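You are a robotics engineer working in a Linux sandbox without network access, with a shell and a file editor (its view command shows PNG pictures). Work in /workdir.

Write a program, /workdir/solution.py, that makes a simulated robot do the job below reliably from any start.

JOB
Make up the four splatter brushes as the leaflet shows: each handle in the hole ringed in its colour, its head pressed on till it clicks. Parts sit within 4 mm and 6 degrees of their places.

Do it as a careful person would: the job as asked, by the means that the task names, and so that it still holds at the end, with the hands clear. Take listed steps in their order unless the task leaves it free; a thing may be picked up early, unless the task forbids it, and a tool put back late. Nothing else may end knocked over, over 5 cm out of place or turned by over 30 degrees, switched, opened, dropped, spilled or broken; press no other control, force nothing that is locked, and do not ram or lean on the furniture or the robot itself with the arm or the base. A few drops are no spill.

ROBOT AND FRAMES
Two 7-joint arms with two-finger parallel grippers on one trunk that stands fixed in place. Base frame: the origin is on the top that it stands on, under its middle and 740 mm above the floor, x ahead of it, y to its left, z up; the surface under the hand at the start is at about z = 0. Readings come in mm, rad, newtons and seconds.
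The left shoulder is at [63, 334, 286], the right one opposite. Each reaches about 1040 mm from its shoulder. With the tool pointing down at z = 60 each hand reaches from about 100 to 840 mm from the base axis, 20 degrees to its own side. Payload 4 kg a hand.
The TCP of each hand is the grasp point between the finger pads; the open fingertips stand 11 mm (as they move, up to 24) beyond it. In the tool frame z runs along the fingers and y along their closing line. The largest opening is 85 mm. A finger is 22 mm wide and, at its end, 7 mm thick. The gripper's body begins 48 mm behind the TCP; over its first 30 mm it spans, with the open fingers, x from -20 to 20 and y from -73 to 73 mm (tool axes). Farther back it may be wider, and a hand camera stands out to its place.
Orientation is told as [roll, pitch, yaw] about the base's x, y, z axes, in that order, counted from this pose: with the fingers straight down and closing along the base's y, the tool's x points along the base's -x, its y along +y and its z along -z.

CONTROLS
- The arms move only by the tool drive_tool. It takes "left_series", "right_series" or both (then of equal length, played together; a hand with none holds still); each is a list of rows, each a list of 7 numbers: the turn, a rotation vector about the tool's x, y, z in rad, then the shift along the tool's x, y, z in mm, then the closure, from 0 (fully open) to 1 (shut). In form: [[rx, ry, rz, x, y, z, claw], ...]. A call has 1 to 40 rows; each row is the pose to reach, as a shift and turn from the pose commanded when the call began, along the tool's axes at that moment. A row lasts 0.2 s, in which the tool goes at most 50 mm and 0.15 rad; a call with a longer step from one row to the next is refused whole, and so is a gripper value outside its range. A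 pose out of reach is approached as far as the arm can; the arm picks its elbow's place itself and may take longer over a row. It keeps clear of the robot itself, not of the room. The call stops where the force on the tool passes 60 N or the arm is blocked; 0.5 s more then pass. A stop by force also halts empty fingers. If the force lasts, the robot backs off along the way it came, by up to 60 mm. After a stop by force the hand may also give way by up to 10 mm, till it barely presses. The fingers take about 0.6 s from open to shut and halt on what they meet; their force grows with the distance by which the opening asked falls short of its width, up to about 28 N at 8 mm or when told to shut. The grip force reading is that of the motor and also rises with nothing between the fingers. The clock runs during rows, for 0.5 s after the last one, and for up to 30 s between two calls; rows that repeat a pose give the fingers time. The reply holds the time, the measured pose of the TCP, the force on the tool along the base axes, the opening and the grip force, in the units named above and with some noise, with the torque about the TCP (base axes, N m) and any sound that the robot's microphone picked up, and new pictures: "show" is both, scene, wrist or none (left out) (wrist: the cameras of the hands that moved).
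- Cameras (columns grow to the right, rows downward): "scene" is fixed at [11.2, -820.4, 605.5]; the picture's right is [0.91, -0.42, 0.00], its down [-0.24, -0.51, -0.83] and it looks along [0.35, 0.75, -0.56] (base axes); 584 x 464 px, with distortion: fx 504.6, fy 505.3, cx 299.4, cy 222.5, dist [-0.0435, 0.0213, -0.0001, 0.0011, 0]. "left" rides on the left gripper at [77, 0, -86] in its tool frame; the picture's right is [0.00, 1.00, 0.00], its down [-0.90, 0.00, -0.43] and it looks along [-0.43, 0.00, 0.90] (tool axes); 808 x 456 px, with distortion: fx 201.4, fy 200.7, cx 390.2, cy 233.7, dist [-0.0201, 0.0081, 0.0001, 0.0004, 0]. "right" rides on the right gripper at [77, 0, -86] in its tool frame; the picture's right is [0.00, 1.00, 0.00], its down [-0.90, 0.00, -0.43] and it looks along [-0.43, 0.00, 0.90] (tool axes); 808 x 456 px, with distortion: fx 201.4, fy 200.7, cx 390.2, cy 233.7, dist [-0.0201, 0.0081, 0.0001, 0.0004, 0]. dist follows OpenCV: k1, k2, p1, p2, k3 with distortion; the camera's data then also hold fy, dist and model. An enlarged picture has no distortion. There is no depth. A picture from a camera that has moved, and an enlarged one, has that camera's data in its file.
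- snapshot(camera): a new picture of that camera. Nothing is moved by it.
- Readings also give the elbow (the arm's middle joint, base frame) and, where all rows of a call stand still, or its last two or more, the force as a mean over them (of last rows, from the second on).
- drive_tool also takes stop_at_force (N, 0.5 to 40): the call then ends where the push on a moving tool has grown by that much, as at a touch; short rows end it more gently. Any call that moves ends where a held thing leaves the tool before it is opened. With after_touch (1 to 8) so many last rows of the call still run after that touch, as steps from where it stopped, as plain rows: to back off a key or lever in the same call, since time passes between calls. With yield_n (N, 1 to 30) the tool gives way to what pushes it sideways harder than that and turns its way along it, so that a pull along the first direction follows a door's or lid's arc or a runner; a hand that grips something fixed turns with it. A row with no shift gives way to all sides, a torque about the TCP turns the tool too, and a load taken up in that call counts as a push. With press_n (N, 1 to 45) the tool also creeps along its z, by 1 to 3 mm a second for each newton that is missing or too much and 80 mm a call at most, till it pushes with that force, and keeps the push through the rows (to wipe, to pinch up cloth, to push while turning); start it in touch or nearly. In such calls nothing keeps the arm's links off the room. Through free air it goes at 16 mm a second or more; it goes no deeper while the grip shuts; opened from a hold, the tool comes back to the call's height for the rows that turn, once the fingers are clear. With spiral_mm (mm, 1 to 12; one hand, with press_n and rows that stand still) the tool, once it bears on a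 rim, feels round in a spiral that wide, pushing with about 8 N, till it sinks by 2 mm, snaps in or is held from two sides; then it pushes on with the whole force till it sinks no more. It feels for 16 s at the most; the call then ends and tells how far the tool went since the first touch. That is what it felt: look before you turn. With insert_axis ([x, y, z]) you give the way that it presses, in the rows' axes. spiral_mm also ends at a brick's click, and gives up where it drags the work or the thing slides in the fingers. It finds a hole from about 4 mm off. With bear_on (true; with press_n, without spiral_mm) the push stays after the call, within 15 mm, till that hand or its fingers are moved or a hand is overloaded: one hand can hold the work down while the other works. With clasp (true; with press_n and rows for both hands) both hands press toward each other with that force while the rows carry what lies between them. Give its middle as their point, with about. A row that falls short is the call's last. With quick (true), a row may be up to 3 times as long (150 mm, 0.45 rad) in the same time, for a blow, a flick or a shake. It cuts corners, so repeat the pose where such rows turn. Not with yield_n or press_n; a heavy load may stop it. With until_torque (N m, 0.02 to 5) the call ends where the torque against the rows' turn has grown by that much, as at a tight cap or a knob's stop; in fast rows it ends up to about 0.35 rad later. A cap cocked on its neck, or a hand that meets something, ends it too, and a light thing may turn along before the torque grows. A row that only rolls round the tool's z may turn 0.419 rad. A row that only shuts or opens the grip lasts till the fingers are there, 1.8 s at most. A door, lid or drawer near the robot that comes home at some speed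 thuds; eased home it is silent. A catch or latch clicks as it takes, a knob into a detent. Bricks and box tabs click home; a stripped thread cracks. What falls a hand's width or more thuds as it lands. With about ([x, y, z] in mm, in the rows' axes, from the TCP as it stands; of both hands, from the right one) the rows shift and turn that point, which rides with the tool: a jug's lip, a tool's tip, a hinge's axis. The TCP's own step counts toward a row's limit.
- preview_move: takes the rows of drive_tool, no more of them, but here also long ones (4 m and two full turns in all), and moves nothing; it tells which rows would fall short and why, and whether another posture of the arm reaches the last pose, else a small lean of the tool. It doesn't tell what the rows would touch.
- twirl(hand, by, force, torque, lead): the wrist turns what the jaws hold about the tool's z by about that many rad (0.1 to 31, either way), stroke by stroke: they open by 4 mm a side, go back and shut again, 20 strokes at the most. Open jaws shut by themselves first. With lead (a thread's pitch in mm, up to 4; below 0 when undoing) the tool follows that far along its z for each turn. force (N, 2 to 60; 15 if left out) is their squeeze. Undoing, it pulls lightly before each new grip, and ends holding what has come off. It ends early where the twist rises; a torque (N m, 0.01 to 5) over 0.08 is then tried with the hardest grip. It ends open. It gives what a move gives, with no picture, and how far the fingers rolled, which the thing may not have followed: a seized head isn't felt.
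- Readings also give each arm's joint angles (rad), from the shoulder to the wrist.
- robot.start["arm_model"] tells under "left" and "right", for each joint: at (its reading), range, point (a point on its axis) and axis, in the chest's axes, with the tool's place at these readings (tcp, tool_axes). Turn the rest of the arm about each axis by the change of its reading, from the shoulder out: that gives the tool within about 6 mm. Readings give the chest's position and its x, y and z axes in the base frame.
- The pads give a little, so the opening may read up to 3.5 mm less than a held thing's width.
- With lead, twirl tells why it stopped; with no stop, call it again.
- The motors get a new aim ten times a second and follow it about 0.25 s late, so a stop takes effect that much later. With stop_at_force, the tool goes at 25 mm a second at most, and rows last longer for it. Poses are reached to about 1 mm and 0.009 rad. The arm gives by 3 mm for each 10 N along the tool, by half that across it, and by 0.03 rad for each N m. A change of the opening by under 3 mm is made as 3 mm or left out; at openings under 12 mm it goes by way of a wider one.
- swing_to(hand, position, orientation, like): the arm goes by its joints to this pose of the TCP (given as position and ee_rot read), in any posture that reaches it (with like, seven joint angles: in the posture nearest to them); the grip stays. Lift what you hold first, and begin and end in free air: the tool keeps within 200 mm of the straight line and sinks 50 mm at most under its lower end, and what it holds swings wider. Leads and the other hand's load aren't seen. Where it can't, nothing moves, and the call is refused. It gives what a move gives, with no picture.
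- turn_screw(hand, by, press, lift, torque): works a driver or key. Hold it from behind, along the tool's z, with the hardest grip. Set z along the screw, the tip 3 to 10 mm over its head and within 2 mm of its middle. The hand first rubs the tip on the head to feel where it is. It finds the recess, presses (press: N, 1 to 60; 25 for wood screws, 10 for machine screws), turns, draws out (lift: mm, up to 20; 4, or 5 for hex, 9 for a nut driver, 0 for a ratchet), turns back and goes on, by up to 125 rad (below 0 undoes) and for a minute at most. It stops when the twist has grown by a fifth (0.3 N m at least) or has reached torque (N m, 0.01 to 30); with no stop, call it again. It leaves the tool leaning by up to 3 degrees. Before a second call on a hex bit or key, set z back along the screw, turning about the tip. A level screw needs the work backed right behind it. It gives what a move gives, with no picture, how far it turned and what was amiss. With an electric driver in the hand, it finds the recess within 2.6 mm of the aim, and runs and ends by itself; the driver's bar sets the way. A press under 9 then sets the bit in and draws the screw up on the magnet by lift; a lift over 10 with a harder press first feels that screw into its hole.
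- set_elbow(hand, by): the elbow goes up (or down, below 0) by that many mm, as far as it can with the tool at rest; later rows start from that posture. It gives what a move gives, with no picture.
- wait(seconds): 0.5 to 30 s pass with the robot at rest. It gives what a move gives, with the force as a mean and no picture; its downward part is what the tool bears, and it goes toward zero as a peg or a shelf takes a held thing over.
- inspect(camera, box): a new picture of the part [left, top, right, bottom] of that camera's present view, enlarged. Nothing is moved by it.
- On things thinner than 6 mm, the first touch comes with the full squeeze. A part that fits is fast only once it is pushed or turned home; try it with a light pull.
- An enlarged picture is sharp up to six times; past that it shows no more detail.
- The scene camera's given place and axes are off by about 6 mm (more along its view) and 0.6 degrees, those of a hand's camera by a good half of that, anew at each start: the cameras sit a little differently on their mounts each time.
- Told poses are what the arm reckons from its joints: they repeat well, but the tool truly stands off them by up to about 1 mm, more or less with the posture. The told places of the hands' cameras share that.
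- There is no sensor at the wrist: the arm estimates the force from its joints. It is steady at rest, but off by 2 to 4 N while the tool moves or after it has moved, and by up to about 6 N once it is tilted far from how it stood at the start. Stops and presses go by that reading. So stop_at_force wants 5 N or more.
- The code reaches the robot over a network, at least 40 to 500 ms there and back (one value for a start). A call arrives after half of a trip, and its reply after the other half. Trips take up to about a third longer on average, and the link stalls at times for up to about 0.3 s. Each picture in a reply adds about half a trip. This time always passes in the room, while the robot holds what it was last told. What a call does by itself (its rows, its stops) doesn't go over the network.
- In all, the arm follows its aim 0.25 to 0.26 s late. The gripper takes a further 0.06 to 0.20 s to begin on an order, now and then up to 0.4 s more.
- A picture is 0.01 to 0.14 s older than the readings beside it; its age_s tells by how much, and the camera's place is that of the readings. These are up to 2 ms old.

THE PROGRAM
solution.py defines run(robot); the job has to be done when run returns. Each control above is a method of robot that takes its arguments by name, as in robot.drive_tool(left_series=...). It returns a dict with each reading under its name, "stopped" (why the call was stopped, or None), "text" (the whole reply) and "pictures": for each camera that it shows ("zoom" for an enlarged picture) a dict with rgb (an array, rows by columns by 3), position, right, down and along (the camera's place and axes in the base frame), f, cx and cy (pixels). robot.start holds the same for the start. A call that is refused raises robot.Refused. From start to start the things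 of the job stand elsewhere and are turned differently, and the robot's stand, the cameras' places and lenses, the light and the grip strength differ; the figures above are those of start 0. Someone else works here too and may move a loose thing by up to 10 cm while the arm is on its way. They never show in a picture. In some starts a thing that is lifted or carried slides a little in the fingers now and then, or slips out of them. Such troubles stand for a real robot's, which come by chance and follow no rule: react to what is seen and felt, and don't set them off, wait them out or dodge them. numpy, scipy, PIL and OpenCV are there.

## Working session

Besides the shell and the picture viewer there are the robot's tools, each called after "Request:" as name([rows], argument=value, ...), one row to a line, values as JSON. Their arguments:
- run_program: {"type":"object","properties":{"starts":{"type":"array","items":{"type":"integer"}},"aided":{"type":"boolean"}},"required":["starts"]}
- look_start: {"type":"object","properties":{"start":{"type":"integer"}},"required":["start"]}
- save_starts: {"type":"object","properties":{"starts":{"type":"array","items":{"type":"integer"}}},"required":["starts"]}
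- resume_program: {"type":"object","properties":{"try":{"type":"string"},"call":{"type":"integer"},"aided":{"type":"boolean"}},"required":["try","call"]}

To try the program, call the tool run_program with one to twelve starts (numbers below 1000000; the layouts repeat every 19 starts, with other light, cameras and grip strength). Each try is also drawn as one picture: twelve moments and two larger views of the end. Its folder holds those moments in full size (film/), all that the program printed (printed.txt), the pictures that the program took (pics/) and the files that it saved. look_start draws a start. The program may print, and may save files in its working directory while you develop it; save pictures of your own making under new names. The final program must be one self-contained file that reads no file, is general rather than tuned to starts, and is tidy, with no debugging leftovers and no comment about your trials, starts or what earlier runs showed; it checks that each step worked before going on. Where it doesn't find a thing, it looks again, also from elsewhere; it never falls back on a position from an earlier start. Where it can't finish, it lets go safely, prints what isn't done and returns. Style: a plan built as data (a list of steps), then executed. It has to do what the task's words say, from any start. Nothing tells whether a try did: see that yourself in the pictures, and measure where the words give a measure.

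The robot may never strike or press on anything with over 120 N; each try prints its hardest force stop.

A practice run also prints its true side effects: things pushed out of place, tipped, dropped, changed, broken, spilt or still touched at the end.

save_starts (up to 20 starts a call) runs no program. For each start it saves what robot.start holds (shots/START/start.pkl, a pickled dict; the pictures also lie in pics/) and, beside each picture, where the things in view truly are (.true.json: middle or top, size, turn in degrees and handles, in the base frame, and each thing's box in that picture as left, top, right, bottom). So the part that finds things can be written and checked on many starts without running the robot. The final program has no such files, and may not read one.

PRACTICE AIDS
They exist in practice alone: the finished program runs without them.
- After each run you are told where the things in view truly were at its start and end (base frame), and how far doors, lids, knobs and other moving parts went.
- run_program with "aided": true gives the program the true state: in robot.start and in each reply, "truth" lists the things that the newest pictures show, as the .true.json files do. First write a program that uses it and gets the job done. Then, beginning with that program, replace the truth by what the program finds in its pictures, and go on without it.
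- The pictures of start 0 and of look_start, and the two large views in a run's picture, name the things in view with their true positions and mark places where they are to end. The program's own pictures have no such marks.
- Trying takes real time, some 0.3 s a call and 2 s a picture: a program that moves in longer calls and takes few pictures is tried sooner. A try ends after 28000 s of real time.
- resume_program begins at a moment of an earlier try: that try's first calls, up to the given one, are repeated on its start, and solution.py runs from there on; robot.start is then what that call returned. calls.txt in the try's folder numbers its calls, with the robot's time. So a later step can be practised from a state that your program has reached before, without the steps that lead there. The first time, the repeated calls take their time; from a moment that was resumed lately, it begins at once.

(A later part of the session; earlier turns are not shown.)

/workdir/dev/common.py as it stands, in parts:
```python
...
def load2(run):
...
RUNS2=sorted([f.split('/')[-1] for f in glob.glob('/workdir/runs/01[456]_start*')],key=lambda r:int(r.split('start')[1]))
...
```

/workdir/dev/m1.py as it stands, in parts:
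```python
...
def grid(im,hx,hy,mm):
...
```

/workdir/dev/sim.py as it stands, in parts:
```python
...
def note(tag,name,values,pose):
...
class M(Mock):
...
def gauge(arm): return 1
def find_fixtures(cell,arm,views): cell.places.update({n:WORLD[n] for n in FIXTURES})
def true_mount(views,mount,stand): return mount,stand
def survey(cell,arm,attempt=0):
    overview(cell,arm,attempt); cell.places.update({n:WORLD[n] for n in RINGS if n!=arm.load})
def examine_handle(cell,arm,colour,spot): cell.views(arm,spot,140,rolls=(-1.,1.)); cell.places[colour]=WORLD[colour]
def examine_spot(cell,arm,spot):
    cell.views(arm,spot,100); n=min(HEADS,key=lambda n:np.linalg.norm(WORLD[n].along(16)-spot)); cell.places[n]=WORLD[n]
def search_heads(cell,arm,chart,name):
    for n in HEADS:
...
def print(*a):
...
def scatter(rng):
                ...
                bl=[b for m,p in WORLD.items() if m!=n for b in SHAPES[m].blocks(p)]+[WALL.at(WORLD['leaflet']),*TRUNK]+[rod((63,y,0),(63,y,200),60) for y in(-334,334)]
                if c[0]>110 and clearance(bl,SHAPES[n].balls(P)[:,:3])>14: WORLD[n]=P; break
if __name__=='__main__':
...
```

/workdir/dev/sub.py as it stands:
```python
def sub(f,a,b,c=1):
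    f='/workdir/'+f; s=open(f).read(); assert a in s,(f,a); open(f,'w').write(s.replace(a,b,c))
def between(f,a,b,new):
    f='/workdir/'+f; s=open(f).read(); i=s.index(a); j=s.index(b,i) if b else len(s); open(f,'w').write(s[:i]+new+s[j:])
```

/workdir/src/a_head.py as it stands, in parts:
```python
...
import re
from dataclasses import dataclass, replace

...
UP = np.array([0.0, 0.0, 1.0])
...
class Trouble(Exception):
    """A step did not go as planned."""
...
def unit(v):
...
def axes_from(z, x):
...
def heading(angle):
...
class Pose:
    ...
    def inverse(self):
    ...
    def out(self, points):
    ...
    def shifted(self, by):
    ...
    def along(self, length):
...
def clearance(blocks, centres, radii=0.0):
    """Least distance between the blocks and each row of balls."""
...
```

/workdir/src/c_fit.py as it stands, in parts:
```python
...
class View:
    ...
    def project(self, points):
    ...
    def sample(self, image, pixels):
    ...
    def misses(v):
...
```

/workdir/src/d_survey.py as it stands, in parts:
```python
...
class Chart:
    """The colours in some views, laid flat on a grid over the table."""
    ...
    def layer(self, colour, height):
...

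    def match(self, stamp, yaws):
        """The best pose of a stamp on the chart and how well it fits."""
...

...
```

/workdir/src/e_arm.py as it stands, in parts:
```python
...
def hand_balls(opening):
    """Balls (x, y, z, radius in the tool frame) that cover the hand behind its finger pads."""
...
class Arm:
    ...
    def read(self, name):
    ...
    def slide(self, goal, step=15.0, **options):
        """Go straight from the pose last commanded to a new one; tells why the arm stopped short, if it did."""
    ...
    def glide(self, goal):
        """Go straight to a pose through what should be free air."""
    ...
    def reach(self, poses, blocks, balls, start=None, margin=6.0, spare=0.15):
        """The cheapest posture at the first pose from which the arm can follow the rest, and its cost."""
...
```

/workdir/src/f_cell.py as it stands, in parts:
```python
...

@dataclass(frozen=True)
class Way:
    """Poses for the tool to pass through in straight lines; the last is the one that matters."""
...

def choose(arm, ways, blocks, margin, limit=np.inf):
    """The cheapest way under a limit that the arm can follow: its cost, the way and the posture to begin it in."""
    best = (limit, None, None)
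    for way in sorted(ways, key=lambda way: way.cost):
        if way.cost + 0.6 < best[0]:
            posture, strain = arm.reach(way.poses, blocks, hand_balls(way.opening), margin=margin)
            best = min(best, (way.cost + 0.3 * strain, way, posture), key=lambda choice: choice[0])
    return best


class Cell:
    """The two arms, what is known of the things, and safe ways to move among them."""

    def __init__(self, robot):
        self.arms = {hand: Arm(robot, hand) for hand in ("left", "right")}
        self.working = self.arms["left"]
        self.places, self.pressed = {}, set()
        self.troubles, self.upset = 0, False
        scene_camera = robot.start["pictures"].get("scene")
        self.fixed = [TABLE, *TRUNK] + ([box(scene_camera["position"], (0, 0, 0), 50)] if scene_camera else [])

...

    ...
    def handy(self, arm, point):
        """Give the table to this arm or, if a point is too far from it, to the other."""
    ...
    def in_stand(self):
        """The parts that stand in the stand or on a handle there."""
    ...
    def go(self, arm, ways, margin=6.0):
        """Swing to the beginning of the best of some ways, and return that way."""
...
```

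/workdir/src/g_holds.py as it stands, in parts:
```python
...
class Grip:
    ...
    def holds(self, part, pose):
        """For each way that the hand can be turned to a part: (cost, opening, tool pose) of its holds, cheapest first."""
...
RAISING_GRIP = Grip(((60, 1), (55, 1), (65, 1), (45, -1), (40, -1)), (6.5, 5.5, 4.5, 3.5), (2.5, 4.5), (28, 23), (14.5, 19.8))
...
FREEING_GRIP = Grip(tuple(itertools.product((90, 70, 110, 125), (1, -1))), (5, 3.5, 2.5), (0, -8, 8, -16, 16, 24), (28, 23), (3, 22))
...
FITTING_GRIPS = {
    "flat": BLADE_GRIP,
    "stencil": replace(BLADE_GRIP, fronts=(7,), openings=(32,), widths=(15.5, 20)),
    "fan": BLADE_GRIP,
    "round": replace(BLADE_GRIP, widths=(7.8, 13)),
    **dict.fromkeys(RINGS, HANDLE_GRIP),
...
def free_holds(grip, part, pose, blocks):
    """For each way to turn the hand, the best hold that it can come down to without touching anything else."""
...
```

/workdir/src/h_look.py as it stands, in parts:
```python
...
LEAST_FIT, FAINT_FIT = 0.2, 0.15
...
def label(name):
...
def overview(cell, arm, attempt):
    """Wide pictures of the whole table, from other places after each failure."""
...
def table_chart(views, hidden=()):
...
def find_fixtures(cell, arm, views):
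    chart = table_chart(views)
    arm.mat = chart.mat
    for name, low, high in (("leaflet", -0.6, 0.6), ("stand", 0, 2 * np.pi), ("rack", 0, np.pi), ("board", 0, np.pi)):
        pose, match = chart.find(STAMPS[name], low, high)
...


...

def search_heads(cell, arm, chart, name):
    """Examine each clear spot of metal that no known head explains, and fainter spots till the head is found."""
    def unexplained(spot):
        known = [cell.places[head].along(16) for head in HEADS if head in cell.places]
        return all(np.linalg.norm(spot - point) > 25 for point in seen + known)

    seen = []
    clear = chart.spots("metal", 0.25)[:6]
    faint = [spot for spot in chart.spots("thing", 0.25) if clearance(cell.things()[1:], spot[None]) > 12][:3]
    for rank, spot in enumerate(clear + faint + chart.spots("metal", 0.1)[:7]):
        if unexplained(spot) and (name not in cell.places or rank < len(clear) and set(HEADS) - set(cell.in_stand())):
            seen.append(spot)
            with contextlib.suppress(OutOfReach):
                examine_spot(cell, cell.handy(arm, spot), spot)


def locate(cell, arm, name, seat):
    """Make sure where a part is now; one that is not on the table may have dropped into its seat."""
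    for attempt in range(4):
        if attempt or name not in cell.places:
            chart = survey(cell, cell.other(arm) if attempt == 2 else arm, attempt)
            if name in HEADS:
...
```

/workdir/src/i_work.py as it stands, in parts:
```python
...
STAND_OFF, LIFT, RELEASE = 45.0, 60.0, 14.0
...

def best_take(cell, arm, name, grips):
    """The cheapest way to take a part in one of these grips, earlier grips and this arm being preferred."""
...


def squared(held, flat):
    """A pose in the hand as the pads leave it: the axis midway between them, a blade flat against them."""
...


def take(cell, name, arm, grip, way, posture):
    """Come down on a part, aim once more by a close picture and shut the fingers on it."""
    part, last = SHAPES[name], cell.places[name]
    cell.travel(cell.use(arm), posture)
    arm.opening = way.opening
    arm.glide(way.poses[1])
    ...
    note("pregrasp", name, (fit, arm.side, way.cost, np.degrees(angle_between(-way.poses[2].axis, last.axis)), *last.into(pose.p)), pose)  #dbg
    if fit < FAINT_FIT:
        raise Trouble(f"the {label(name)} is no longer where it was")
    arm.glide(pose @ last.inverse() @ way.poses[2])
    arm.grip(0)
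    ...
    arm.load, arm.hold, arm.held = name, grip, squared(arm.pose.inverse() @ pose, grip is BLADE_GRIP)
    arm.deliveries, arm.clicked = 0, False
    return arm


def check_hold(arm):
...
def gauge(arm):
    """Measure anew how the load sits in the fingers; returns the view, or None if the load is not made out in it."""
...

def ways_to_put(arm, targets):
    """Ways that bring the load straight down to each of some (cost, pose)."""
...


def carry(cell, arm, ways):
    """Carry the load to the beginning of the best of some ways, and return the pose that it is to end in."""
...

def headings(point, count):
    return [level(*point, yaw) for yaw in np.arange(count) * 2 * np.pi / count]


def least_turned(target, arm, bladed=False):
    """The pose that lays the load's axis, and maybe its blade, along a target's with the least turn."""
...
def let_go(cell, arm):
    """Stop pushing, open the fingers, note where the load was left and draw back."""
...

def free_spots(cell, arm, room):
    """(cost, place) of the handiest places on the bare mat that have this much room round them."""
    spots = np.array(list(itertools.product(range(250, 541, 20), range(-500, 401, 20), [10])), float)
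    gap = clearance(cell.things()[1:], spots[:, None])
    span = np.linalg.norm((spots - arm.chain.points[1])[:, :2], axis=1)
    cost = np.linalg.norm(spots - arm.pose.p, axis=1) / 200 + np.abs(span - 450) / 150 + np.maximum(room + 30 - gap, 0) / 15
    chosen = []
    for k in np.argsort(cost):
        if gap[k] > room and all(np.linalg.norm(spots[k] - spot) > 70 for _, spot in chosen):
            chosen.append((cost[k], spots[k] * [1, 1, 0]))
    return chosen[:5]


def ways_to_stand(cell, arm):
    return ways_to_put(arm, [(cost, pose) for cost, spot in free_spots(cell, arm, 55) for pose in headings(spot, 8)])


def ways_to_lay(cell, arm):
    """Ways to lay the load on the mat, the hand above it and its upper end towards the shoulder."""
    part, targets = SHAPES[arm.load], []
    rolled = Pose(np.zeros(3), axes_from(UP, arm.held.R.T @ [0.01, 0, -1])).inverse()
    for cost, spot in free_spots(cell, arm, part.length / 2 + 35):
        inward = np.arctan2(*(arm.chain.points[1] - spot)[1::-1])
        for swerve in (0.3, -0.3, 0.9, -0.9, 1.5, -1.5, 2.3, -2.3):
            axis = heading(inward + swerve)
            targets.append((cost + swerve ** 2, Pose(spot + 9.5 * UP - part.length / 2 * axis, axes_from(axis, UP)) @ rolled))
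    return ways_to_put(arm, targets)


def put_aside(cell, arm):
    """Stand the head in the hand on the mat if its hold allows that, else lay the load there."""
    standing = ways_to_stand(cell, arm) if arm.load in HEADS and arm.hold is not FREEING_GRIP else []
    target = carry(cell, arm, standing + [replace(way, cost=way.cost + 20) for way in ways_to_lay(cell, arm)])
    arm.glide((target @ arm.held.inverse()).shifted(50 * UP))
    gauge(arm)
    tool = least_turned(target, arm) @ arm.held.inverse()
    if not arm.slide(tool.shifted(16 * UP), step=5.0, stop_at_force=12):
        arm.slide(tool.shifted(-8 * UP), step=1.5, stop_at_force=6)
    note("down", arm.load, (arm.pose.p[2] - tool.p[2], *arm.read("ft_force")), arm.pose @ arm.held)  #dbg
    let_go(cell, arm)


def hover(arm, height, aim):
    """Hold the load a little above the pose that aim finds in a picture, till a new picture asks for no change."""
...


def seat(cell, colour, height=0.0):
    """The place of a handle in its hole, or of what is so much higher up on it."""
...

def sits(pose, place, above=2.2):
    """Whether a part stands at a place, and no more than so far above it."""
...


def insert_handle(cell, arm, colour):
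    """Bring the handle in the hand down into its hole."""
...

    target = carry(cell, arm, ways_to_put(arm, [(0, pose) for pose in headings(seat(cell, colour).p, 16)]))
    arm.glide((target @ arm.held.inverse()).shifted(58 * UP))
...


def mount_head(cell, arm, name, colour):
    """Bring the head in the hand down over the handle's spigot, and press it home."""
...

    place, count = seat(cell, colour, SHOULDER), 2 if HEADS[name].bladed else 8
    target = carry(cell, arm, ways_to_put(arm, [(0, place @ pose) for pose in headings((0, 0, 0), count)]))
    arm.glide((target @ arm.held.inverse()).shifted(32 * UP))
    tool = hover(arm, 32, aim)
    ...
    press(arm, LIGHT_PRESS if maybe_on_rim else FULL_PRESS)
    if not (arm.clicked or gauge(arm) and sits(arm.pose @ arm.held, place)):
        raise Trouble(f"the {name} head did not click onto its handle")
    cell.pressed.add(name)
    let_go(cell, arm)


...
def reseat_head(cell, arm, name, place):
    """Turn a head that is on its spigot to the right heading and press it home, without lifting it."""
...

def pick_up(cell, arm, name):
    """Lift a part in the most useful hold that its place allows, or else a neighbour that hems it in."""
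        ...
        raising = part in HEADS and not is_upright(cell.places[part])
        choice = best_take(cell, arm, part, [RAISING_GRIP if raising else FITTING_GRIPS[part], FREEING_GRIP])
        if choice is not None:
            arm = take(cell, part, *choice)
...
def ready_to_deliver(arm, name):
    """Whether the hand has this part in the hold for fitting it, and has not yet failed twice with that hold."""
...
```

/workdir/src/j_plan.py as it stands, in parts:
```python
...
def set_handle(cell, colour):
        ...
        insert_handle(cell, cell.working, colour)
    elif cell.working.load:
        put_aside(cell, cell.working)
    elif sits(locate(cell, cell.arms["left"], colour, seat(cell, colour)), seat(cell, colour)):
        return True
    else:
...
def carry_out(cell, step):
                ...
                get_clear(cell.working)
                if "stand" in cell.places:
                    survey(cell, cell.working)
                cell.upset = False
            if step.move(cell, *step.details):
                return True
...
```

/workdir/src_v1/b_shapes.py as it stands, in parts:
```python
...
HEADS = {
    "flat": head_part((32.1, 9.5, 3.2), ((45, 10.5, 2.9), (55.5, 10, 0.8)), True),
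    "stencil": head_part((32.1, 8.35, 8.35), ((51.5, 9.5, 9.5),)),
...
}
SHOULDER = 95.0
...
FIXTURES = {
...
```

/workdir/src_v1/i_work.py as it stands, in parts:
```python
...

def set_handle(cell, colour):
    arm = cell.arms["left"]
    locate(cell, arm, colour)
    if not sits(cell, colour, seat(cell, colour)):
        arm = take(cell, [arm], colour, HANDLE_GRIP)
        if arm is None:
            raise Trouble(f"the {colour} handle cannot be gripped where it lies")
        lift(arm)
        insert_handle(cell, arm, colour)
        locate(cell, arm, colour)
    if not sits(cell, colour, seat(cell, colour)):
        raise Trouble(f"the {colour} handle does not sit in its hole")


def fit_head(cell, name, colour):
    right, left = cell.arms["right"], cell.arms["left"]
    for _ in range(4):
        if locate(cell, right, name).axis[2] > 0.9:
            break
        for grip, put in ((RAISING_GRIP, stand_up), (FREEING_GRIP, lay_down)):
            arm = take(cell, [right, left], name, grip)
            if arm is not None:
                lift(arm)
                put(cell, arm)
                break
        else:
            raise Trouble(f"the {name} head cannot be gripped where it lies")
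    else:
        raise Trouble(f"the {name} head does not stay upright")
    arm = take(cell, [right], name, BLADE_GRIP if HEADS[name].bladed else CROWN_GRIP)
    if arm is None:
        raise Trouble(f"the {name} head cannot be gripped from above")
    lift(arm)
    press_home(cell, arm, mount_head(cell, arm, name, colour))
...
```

View /workdir/runs/030_start0/film.png

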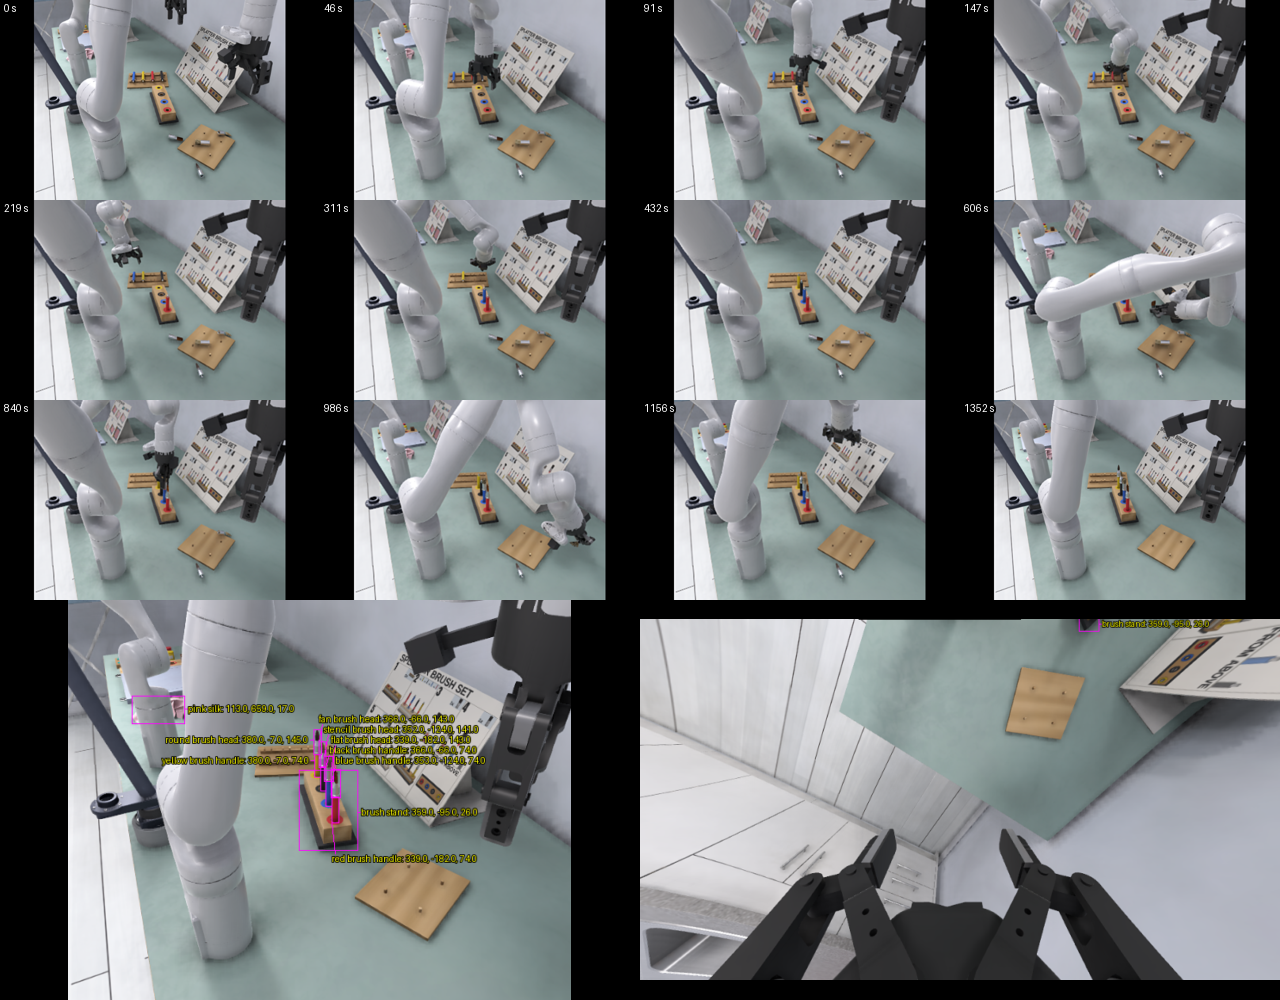

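```bash
cd /workdir/dev; cat > t21.py <<'E'
from common import *
ims=[]
for r in RUNS2:
    D=load2(r); V=[p['view'] for p in D['pics'] if p['tag']=='survey' and p['hand']=='right']
    ch=Chart(V,np.arange(-50,800,4.),np.arange(-800,700,4.),mat=np.zeros(3))
    tot=0;W=1e-6
    for v in V:
        px=v.project(ch.grid); w=v.holds(px)*unit(v.camera.p-ch.grid)[...,2]**8
        tot=tot+w[...,None]*v.sample(v.rgb,px); W=W+w
    im=(tot/W[...,None])[::-1,::-1,::-1].astype('u1').copy()
    cv2.rectangle(im,(int((700-400)/4),int((800-540)/4)),(int((700+500)/4),int((800-250)/4)),(0,0,255),1)
    cv2.putText(im,r[9:],(3,15),0,.5,(0,255,255),1); ims.append(im); del D
ims+= [ims[0]*0]*(20-len(ims))
cv2.imwrite('/workdir/view/tables.png',np.vstack([np.hstack(ims[i:i+4]) for i in range(0,20,4)]))
E
python t21.py
```

```text
(no output)
```

View /workdir/view/tables.png

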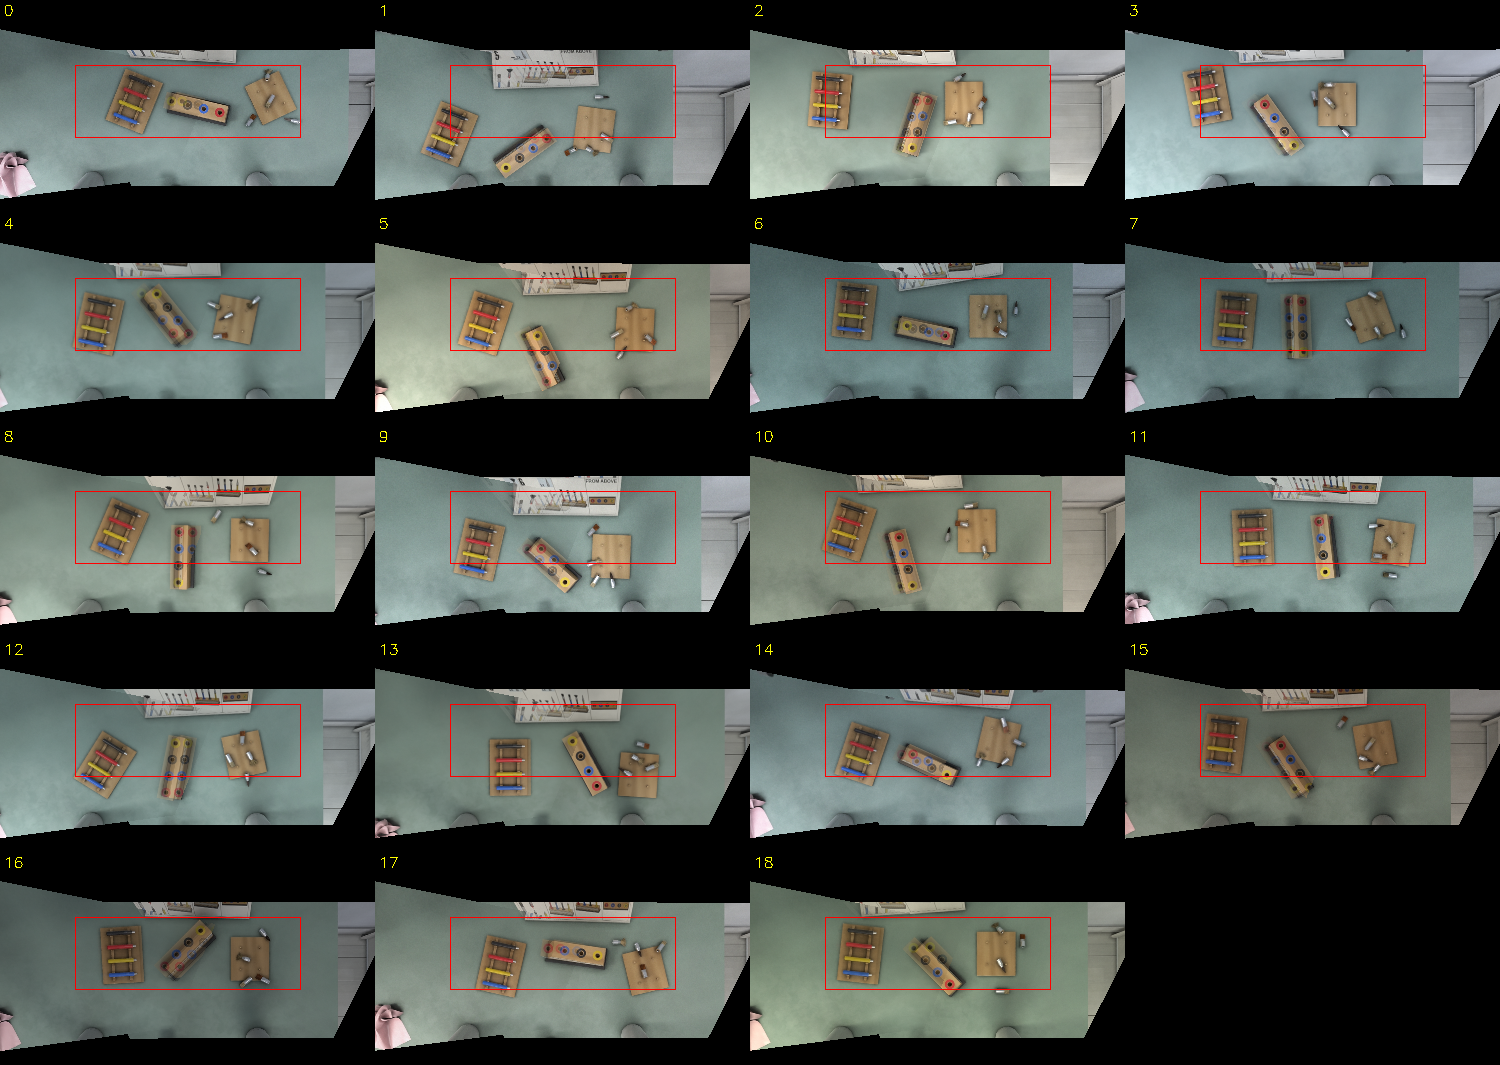

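```bash
cd /workdir; python - <<'E'
exec(open('/workdir/dev/sub.py').read())
sub('src/d_survey.py','''    def match(self, stamp, yaws):''','''    def mat_outline(self):
        """The convex outline of the mat, as far as the chart shows it."""
        pieces, _ = ndimage.label(ndimage.binary_opening(self.layer("mat", 0) > 0.5, iterations=4))
        sizes = np.bincount(pieces[pieces > 0], minlength=2)
        if sizes.max() * self.pitch ** 2 < 200 ** 2:
            raise Trouble("the mat is not in view")
        return cv2.convexHull(self.grid[sizes[pieces] > 0.2 * sizes.max()][:, :2].astype(np.float32))

    def match(self, stamp, yaws):''')
E
cd dev; cat > t21.py <<'E'
from common import *
for r in RUNS2:
    D=load2(r); out=[]
    for h in ('left','right'):
        V=[p['view'] for p in D['pics'] if p['tag']=='survey' and p['hand']==h]
        ch=table_chart(V); o=ch.mat_outline()
        ys=np.arange(-650,650,5.); 
        for x in (200,350,500):
            ins=np.array([cv2.pointPolygonTest(o,(float(x),float(y)),True) for y in ys]); out.append("%4.0f..%3.0f"%(ys[ins>0].min(),ys[ins>0].max()))
        out.append("x%.0f..%.0f |"%(o[:,0,0].min(),o[:,0,0].max()))
    print(r[9:],*out); del D
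E
python t21.py
```

```text
0 -615..555 -615..555 -615..555 x70..649 | -615..555 -615..555 -615..555 x70..649 |
1 -495..555 -495..555 -495..555 x70..634 | -490..555 -490..555 -490..555 x70..646 |
2 -490..555 -495..555 -495..555 x70..640 | -495..555 -495..555 -495..555 x70..646 |
3 -505..555 -505..555 -505..555 x70..640 | -490..555 -490..555 -490..555 x70..649 |
4 -600..555 -600..555 -600..555 x70..646 | -600..555 -600..555 -600..555 x70..646 |
5 -615..555 -615..555 -615..555 x70..649 | -615..555 -615..555 -615..555 x70..649 |
6 -595..555 -595..555 -595..555 x70..652 | -590..555 -590..555 -590..555 x70..646 |
7 -615..555 -615..555 -615..555 x70..652 | -615..555 -615..555 -615..555 x70..646 |
8 -615..555 -615..555 -615..555 x70..649 | -615..555 -615..555 -615..555 x70..652 |
9 -600..555 -600..555 -600..555 x70..646 | -605..555 -605..555 -605..555 x70..646 |
10 -550..555 -550..555 -550..555 x70..649 | -550..555 -550..555 -550..555 x70..649 |
11 -615..555 -615..555 -615..555 x70..649 | -615..555 -615..555 -615..555 x70..652 |
12 -595..555 -595..555 -590..555 x70..646 | -590..555 -595..555 -590..555 x70..649 |
13 -615..555 -615..555 -615..555 x70..649 | -615..555 -615..555 -615..555 x70..649 |
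14 -615..555 -615..555 -615..555 x70..649 | -615..555 -615..555 -615..555 x70..646 |
15 -600..555 -600..555 -600..555 x70..646 | -600..555 -600..555 -600..555 x70..649 |
16 -615..555 -615..555 -615..555 x70..646 | -615..555 -615..555 -615..555 x70..652 |
17 -615..555 -615..555 -615..555 x70..646 | -615..555 -615..555 -615..555 x70..649 |
18 -615..555 -615..555 -615..555 x70..649 | -615..555 -615..555 -615..555 x70..649 |
```

```bash
cd /workdir/dev; cat > t21.py <<'E'
from common import *
ims=[]
for r in RUNS2:
    D=load2(r); row=[]
    for h in ('left','right'):
        V=[p['view'] for p in D['pics'] if p['tag']=='survey' and p['hand']==h]
        ch=table_chart(V); m=ch.layer('mat',0)
        b=ndimage.distance_transform_edt(np.pad(cv2.GaussianBlur(m,(0,0),1.0)>0.4,1))[1:-1,1:-1]*3
        im=np.dstack([m*255,m*255,np.where(b>85,0,m*255)])[::-1,::-1].astype('u1').copy(); cv2.putText(im,r[9:]+h[0],(3,15),0,.5,(0,255,255),1); ims.append(cv2.resize(im,None,fx=.7,fy=.7,interpolation=cv2.INTER_AREA))
    del D
ims+= [ims[0]*0]*(42-len(ims))
cv2.imwrite('/workdir/view/tables.png',np.vstack([np.hstack(ims[i:i+6]) for i in range(0,42,6)]))
E
python t21.py
```

```text
(no output)
```

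View /workdir/view/tables.png

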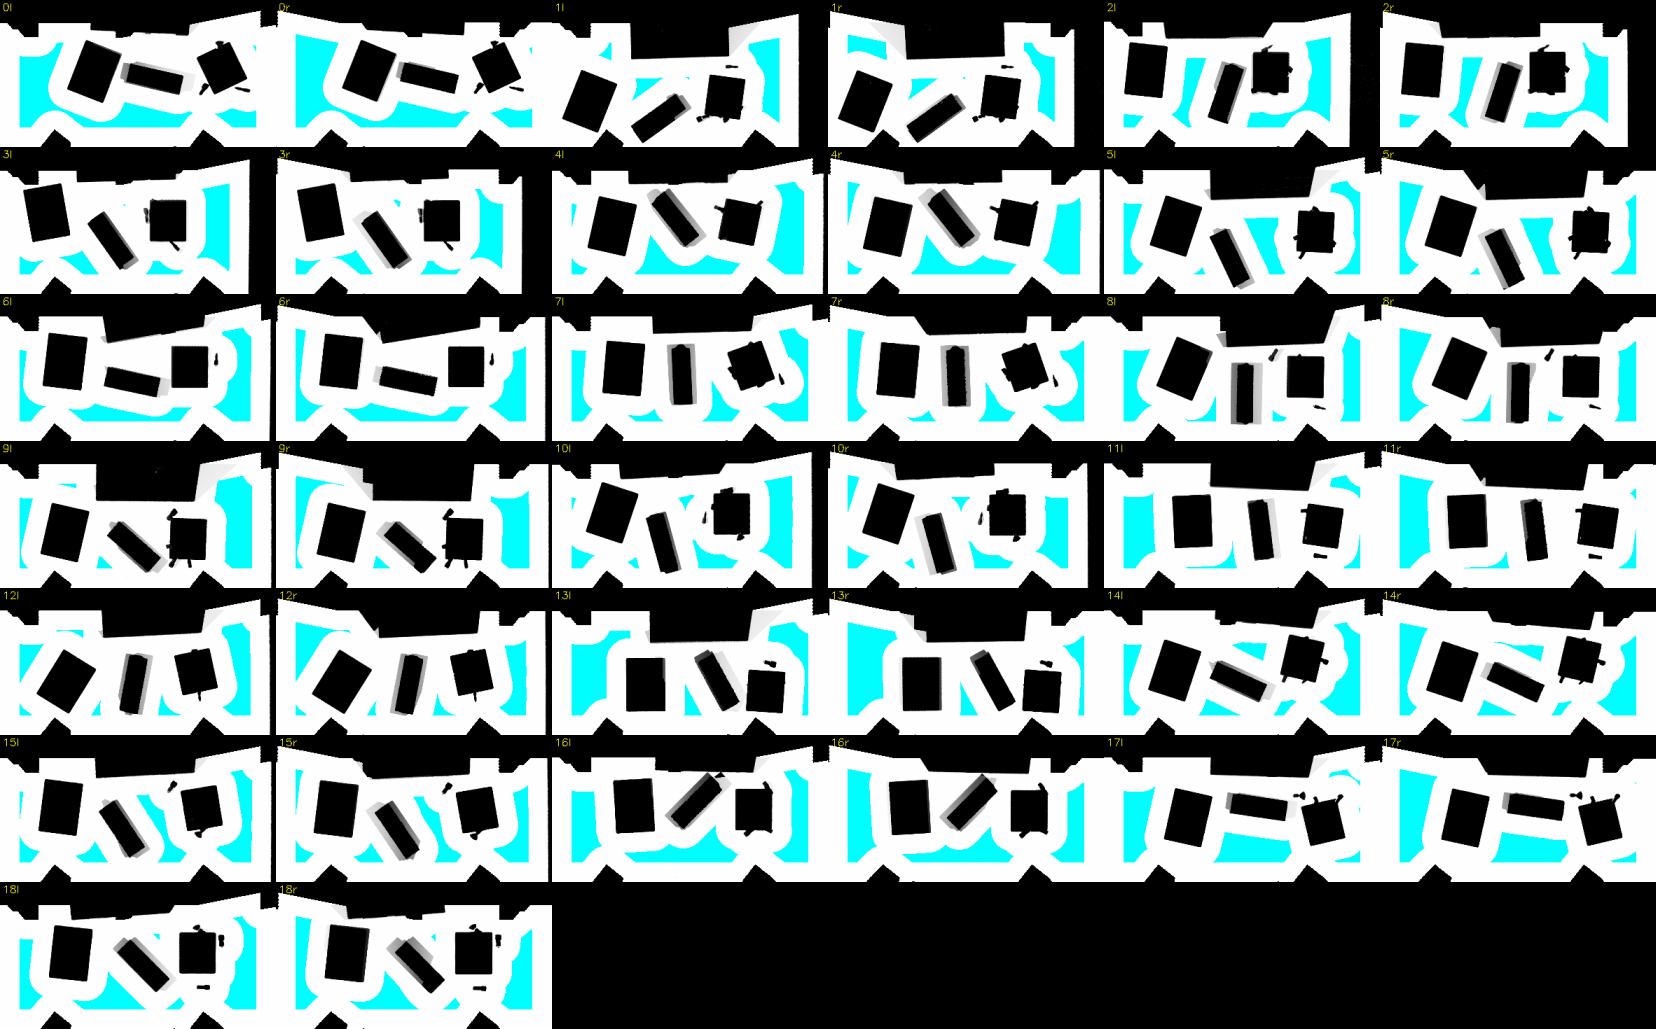

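```bash
cd /workdir; python - <<'E'
exec(open('/workdir/dev/sub.py').read())
between('src/d_survey.py','    def mat_outline','    def match(','''    def bare_mat(self):
        """The places on the mat, and how far round each it is bare."""
        mat = cv2.GaussianBlur(self.layer("mat", 0), (0, 0), 1) > 0.4
        room = self.pitch * ndimage.distance_transform_edt(np.pad(mat, 1))[1:-1, 1:-1]
        places, room = self.grid[::6, ::6].reshape(-1, 3), room[::6, ::6].ravel()
        if room.max() < 50:
            raise Trouble("the mat is not in view")
        return places[room > 12], room[room > 12]

''')
sub('src/f_cell.py','''def choose(arm, ways, blocks, margin, limit=np.inf):
    """The cheapest way under a limit that the arm can follow: its cost, the way and the posture to begin it in."""
    best = (limit, None, None)
    for way in sorted(ways, key=lambda way: way.cost):
        if way.cost + 0.6 < best[0]:
            posture, strain = arm.reach(way.poses, blocks, hand_balls(way.opening), margin=margin)
            best = min(best, (way.cost + 0.3 * strain, way, posture), key=lambda choice: choice[0])
    return best
''','''def choose(arm, ways, blocks, margin, limit=np.inf, useful=None):
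    """The cheapest useful way under a limit that the arm can follow: its cost, the way and the posture to begin in."""
    best = (limit, None, None)
    for way in sorted(ways, key=lambda way: way.cost):
        if way.cost + 0.6 < best[0]:
            posture, strain = arm.reach(way.poses, blocks, hand_balls(way.opening), margin=margin)
            if way.cost + 0.3 * strain < best[0] and (useful is None or useful(way)):
                best = (way.cost + 0.3 * strain, way, posture)
    return best
''')
sub('src/f_cell.py','''    """The two arms, what is known of the things, and safe ways to move among them."""
''','''    """The two arms, what is known of the things, and safe ways to move among them.

    places: the poses of the things, without the part in the hand; bare: the mat as last seen;
    fitted: handles seen in their holes and heads pressed home; misses: failed tries to grip each part.
    """
''')
sub('src/f_cell.py','''        self.places, self.pressed = {}, set()
        self.troubles, self.upset = 0, False
''','''        self.places, self.bare = {}, None
        self.fitted, self.misses = set(), Counter()
        self.troubles, self.upset, self.surveyed = 0, False, False
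''')
sub('src/a_head.py','from dataclasses','from collections import Counter\nfrom dataclasses')
sub('src/h_look.py','    arm.mat = chart.mat\n','    arm.mat, cell.bare = chart.mat, chart.bare_mat()\n')
between('src/h_look.py','def search_heads','def locate','''def search_heads(cell, arm, chart, name):
    """Examine each clear spot of metal that no known head explains, and fainter spots till the head is found."""
    def unexplained(spot):
        known = [cell.places[head].along(16) for head in HEADS if head in cell.places]
        return all(np.linalg.norm(spot - point) > 25 for point in seen + known)

    def on_table(spots):
        return [spot for spot in spots if cv2.pointPolygonTest(table, spot[:2].tolist(), False) >= 0]

    seen, table = [], cv2.convexHull(cell.bare[0][:, :2].astype(np.float32))
    clear = on_table(chart.spots("metal", 0.25))[:6]
    faint = [spot for spot in on_table(chart.spots("thing", 0.25)) if clearance(cell.things()[1:], spot[None]) > 12]
    for rank, spot in enumerate(clear + faint[:3] + chart.spots("metal", 0.1)[:7]):
        if unexplained(spot) and (name not in cell.places or rank < len(clear) and set(HEADS) - set(cell.in_stand())):
            seen.append(spot)
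            with contextlib.suppress(OutOfReach):
                examine_spot(cell, cell.handy(arm, spot), spot)


''')
sub('src/h_look.py','''        if attempt or name not in cell.places:
''','''        if attempt or name not in cell.places or not cell.surveyed:
''')
sub('src/h_look.py','''                search_heads(cell, arm, chart, name)
''','''                search_heads(cell, arm, chart, name)
            cell.surveyed = True
''')
between('src/i_work.py','def best_take','def squared','''def ways_to_put(held, opening, targets):
    """Ways that bring a part, held so, straight down to each of some (cost, pose)."""
    tools = [(cost, target @ held.inverse()) for cost, target in targets]
    return [Way((tool.shifted((LIFT + 30) * UP), tool.shifted(45 * UP), tool), cost, opening) for cost, tool in tools]


def best_take(cell, arm, name, grips, targets=()):
    """The cheapest way to take a part, so that in its fitting grip it can be brought to one of the targets.

    Earlier grips and this arm are preferred; the choice grows freer with each failed try.
    """
    def useful(way):
        held, opening = way.poses[-1].inverse() @ pose, grip.widths[1] + RELEASE
        return grip is not FITTING_GRIPS[name] or not targets or any(
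            choose(taker, [onward], blocks, 2.0)[1] for onward in ways_to_put(held, opening, targets))

    pose, things, best = cell.places[name], cell.things([name]), (np.inf, None)
    for rank, grip in enumerate(grips):
        if 5 * rank + 1 > best[0]:
            break
        holds = list(free_holds(grip, SHAPES[name], pose, things))
        for taker, extra in ((arm, 5 * rank), (cell.other(arm), 5 * rank + 2.5)):
            blocks = things + cell.other(taker).parked
            ways = [Way((near.shifted(40 * UP), near, tool), cost + extra + arm.rng.uniform(0, 3 * cell.misses[name]), opening)
                    for cost, opening, tool in holds for near in [tool.shifted(-STAND_OFF * tool.axis)]]
            cost, way, posture = choose(taker, ways, blocks, 2.0, best[0], useful)
            if way is not None:
                best = (cost, (taker, grip, way, posture))
    return best[1]


''')
sub('src/i_work.py','''    part, last = SHAPES[name], cell.places[name]
    cell.travel''','''    part, last = SHAPES[name], cell.places[name]
    cell.misses[name] += 1
    cell.travel''')
sub('src/i_work.py','''    arm.deliveries, arm.clicked = 0, False
''','''    arm.deliveries, arm.clicked, cell.misses[name] = 0, False, 0
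''')
between('src/i_work.py','def ways_to_put(arm, targets)','def headings','''def carry(cell, arm, targets):
    """Carry the load to above the best of some (cost, pose), and return that pose."""
    check_hold(arm)
    way = cell.go(arm, ways_to_put(arm.held, arm.width + RELEASE, targets), margin=2.0)
    check_hold(arm)
    return way.poses[-1] @ arm.held


''')
between('src/i_work.py','def free_spots','def hover','''def free_spots(cell, arm, room):
    """(cost, place) of the handiest places on the bare mat that have this much room round them."""
    spots, bare = cell.bare
    gap = np.minimum(bare, clearance(cell.things()[1:], spots[:, None] + 10 * UP))
    own, other = (np.linalg.norm((spots - either.chain.points[1])[:, :2], axis=1) for either in (arm, cell.other(arm)))
    cost = (np.linalg.norm(spots - arm.pose.p, axis=1) / 200 + np.abs(own - 450) / 150
            + np.maximum(room + 30 - gap, 0) / 15 + np.maximum(300 - other, 0) / 20)
    chosen = []
    for k in np.argsort(cost):
        if gap[k] > room and spots[k, 0] > 240 and all(np.linalg.norm(spots[k] - spot) > 70 for _, spot in chosen):
            chosen.append((cost[k], spots[k]))
    return chosen[:5]


def places_to_stand(cell, arm):
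    return [(cost, pose) for cost, spot in free_spots(cell, arm, 55) for pose in headings(spot, 8)]


def places_to_lay(cell, arm):
    """Poses for the load to lie on the mat, the hand above it and its upper end towards the shoulder."""
    part, targets = SHAPES[arm.load], []
    rolled = Pose(np.zeros(3), axes_from(UP, arm.held.R.T @ [0.01, 0, -1])).inverse()
    for cost, spot in free_spots(cell, arm, part.length / 2 + 25):
        inward = np.arctan2(*(arm.chain.points[1] - spot)[1::-1])
        for swerve in (0.3, -0.3, 0.9, -0.9, 1.5, -1.5, 2.3, -2.3):
            axis = heading(inward + swerve)
            targets.append((cost + swerve ** 2, Pose(spot + 9.5 * UP - part.length / 2 * axis, axes_from(axis, UP)) @ rolled))
    return targets


def put_aside(cell, arm):
    """Stand the head in the hand on the mat if its hold allows that, else lay the load there."""
    standing = places_to_stand(cell, arm) if arm.load in HEADS and arm.hold is not FREEING_GRIP else []
    target = carry(cell, arm, standing + [(cost + 20, pose) for cost, pose in places_to_lay(cell, arm)])
    arm.glide((target @ arm.held.inverse()).shifted(50 * UP))
    gauge(arm)
    tool = least_turned(target, arm) @ arm.held.inverse()
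    if not arm.slide(tool.shifted(16 * UP), step=5.0, stop_at_force=12):
        arm.slide(tool.shifted(-8 * UP), step=1.5, stop_at_force=6)
    note("down", arm.load, (arm.pose.p[2] - tool.p[2], *arm.read("ft_force")), arm.pose @ arm.held)  #dbg
    let_go(cell, arm)


''')
sub('src/i_work.py','''def sits(''','''def fitted_poses(cell, name, colour):
    """(cost, pose) of the ways that a part of this colour's brush may be turned when it is in its place."""
    place = seat(cell, colour, SHOULDER if name in HEADS else 0.0)
    return [(0, place @ pose) for pose in headings((0, 0, 0), 2 if SHAPES[name].bladed else 8 if name in HEADS else 16)]


def sits(''')
sub('src/i_work.py','carry(cell, arm, ways_to_put(arm, [(0, pose) for pose in headings(seat(cell, colour).p, 16)]))','carry(cell, arm, fitted_poses(cell, colour, colour))')
sub('src/i_work.py','''    place, count = seat(cell, colour, SHOULDER), 2 if HEADS[name].bladed else 8
    target = carry(cell, arm, ways_to_put(arm, [(0, place @ pose) for pose in headings((0, 0, 0), count)]))
''','''    target = carry(cell, arm, fitted_poses(cell, name, colour))
''')
sub('src/i_work.py','sits(arm.pose @ arm.held, place))','sits(arm.pose @ arm.held, target))')
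sub('src/i_work.py','''        if fit < FAINT_FIT:
            raise Trouble(f"the {colour} handle is no''','''        if fit < FAINT_FIT:
            cell.fitted.discard(colour)
            raise Trouble(f"the {colour} handle is no''')
sub('src/i_work.py','cell.pressed','cell.fitted',99)
sub('src/i_work.py','def pick_up(cell, arm, name):','def pick_up(cell, arm, name, colour):')
sub('src/i_work.py','''        choice = best_take(cell, arm, part, [RAISING_GRIP if raising else FITTING_GRIPS[part], FREEING_GRIP])
''','''        choice = best_take(cell, arm, part, [RAISING_GRIP if raising else FITTING_GRIPS[part], FREEING_GRIP],
                           fitted_poses(cell, name, colour) if part == name else ())
''')
between('src/j_plan.py','def set_handle','@dataclass','''def set_handle(cell, colour):
    if ready_to_deliver(cell.working, colour):
        insert_handle(cell, cell.working, colour)
    elif cell.working.load:
        put_aside(cell, cell.working)
    elif sits(locate(cell, cell.arms["left"], colour, seat(cell, colour)), seat(cell, colour)):
        cell.fitted.add(colour)
    else:
        pick_up(cell, cell.arms["left"], colour, colour)
    return colour in cell.fitted


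def fit_head(cell, name, colour):
    if colour not in cell.fitted:
        set_handle(cell, colour)
    elif ready_to_deliver(cell.working, name):
        mount_head(cell, cell.working, name, colour)
    elif cell.working.load:
        put_aside(cell, cell.working)
    else:
        pose = locate(cell, cell.arms["right"], name, seat(cell, colour, SHOULDER))
        place = seat(cell, colour, SHOULDER)
        twist = np.arcsin(abs(pose.R[:, 0] @ place.R[:, 1])) * HEADS[name].bladed
        if name in cell.fitted and sits(pose, place) and twist < 0.17:
            return True
        if sits(pose, place, above=9):
            reseat_head(cell, cell.arms["right"], name, place)
        else:
            pick_up(cell, cell.arms["right"], name, colour)
    return False


''')
sub('src/j_plan.py','''                if "stand" in cell.places:
                    survey(cell, cell.working)
                cell.upset = False
''','''                if cell.working.load:
                    survey(cell, cell.working)
                cell.upset = cell.surveyed = False
''')
# offline simulator
sub('dev/sim.py','''def find_fixtures(cell,arm,views): cell.places.update({n:WORLD[n] for n in FIXTURES})''','''def find_fixtures(cell,arm,views):
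    cell.places.update({n:WORLD[n] for n in FIXTURES})
    P=np.array(list(itertools.product(range(70,650,18),range(-620,560,18),[0])),float)
    room=np.minimum(clearance([b for n,p in WORLD.items() if n!=arm.load for b in SHAPES[n].blocks(p)],P[:,None]+10*UP),np.minimum(np.minimum(P[:,1]-STATE['edge'],615-P[:,0]),560-P[:,1]))
    cell.bare=P[room>12],room[room>12]''')
sub('dev/sim.py',"overview(cell,arm,attempt); cell","overview(cell,arm,attempt); find_fixtures(cell,arm,0); cell")
sub('dev/sim.py',"m=M(i)\n","m=M(i); STATE['edge']={1:-490,2:-490,3:-490,10:-550}.get(i,-600)\n")
sub('dev/sim.py',"if c[0]>110 and","if c[0]>110 and c[1]>STATE['edge']+20 and")
E
cat > dev/simall.sh <<'E'
cd /workdir/dev; export OMP_NUM_THREADS=1 OPENBLAS_NUM_THREADS=1
(timeout 560 python sim.py $1 0 1 2 3 4 5 6 7 8 9 > /tmp/s0.txt 2>&1 &  timeout 560 python sim.py $1 10 11 12 13 14 15 16 17 18 > /tmp/s1.txt 2>&1; wait); cat /tmp/s0.txt /tmp/s1.txt | sed 's#L45/0.4##g; s#R0/0.0##g' | cut -c1-330
E
bash dev/simall.sh 0
```

```text
 0 red blu bla yel flaR60/0.4^ fla steL60/2.5^ ste fanR90/5.0_ fanR60/0.0^ fan rouR60/0.4^ rou | sw198 hi261 11s
 1 redL52/2.5 bluR52/5.0 blaL45/0.9 yelR38/3.5 (short) (short) 
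      le trying to stand the yellow handle in its hole: the right hand fell short (short) (short) 
      le trying to stand the yellow handle in its hole: the right hand fell short (short) (short) 
      le trying to stand the yellow handle in its hole: the right hand fell short (short) (short) 
      le trying to stand the yellow handle in its hole: the right hand fell short (short) (short) 
      le trying to stand the yellow handle in its hole: the right hand fell short (short) (short) 
      le trying to stand the yellow handle in its hole: the right hand fell short (short) (short) 
      le trying to stand the yellow handle in its hole: the right hand fell short (short) (short) 
      Not done: stand the yellow handle in its hole 
      Not done: press the flat head onto the red handle 
      Not done: press the stencil head onto the blue handle 
      Not done: press the fan head onto the black handle 
      Not done: press the round head onto the yellow handle | sw91 hi286 12s
 2 red blu bla yel flaR60/0.8^ fla steR90/5.0_ steR60/0.0^ ste fanL60/3.3^ fan rouR40/4.1^ rou | sw193 hi292 13s
 3 red blu bla yel flaR60/4.8^ fla steL60/2.5^ ste fanR60/0.0^ fan rouR60/0.0^ rou | sw192 hi293 12s
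 4 red blu bla yel flaR60/0.8^ fla steR60/0.0^ ste fanR55/1.1^ fan rouR65/0.6^ rou | sw181 hi261 12s
 5 red blu bla yel flaR45/1.3^ fla steR60/0.0^ ste fanR60/0.8^ fan rouR45/1.7^ rou | sw183 hi261 12s
 6 red blu bla yel flaR60/0.4^ fla steL60/2.5^ ste fanR60/0.7^ fan rouR60/0.8^ rou | sw188 hi261 14s
 7 red blu bla yel flaR110/7.9_ flaR65/0.6^ fla steR60/0.0^ ste fanR110/6.5_ fanR60/0.0^ fan rouR60/0.8^ rou | sw189 hi261 17s
 8 red blu bla yel flaR60/0.0^ fla steR60/0.0^ ste fanR65/1.4^ fan rouR45/0.9^ rou | sw178 hi261 15s
 9 red blu bla yel (short) (short) 
      ile trying to stand the yellow handle in its hole: the left hand fell short (short) (short) 
      ile trying to stand the yellow handle in its hole: the left hand fell short (short) (short) 
      ile trying to stand the yellow handle in its hole: the left hand fell short (short) (short) 
      ile trying to stand the yellow handle in its hole: the left hand fell short (short) (short) 
      ile trying to stand the yellow handle in its hole: the left hand fell short (short) (short) 
      ile trying to stand the yellow handle in its hole: the left hand fell short (short) (short) 
      ile trying to stand the yellow handle in its hole: the left hand fell short (short) (short) 
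      Not done: stand the yellow handle in its hole 
      Not done: press the flat head onto the red handle 
      Not done: press the stencil head onto the blue handle 
      Not done: press the fan head onto the black handle 
      Not done: press the round head onto the yellow handle | sw71 hi203 7s
10 red blu bla yel flaR60/0.6^ fla steR70/10.3_ steR60/0.0^ ste fanR125/6.8_ fanL60/2.5^ fan rouR60/0.8^ rou | sw203 hi295 19s
11 red blu bla yel flaR55/0.4^ fla steL60/2.5^ ste fanR110/6.2_ fanR65/0.6^ fan rouR55/0.3^ rou | sw198 hi292 14s
12 red bluR45/2.9 bla yelL45/1.7 flaR90/5.0_ flaR65/0.6^ fla steR90/5.0_ steR60/0.0^ ste fanR110/6.2_ fanR60/0.0^ fan rouR125/6.8_ rouL60/2.5^ rou | sw229 hi261 20s
13 (short) red bluL52/0.7 bla yel flaR60/0.3^ fla steR60/5.0^ ste fanR45/0.9^ fan rouR60/2.7^ rou | sw180 hi261 13s
14 red blu blaL52/0.7 yel flaR90/5.0_ flaR65/0.6 (short) (short) 
      rying to press the flat head onto the red handle: the right hand fell short (short) (short) 
      rying to press the flat head onto the red handle: the right hand fell short (short) (short) 
      rying to press the flat head onto the red handle: the right hand fell short (short) (short) 
      rying to press the flat head onto the red handle: the right hand fell short (short) (short) 
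      rying to press the flat head onto the red handle: the right hand fell short (short) (short) 
      rying to press the flat head onto the red handle: the right hand fell short (short) (short) 
      rying to press the flat head onto the red handle: the right hand fell short (short) (short) 
      Not done: press the flat head onto the red handle 
      Not done: press the stencil head onto the blue handle 
      Not done: press the fan head onto the black handle 
      Not done: press the round head onto the yellow handle | sw103 hi250 12s
15 red blu bla yel flaR90/5.0_ flaR65/0.6^ fla steR60/0.0^ ste 
      trying to press the fan head onto the black handle: no free way for the arm fanL60/5.1^ fan rouR55/3.2^ rou | sw208 hi261 21s
16 red blu bla yel flaR60/0.3^ fla steR40/2.0^ ste fanR90/5.0_ fanR65/0.6^ fan rouR60/2.8^ rou | sw181 hi261 13s
17 red blu bla yel flaR60/0.0^ fla steR60/0.0^ ste fanR60/0.0^ fan rouR65/0.6^ rou | sw187 hi261 13s
18 red blu bla yel flaR60/0.8^ fla steR40/1.2^ ste fanR90/5.2_ fanR60/0.0^ fan rouR110/6.2_ rouR65/0.6^ rou | sw197 hi261 13s
```

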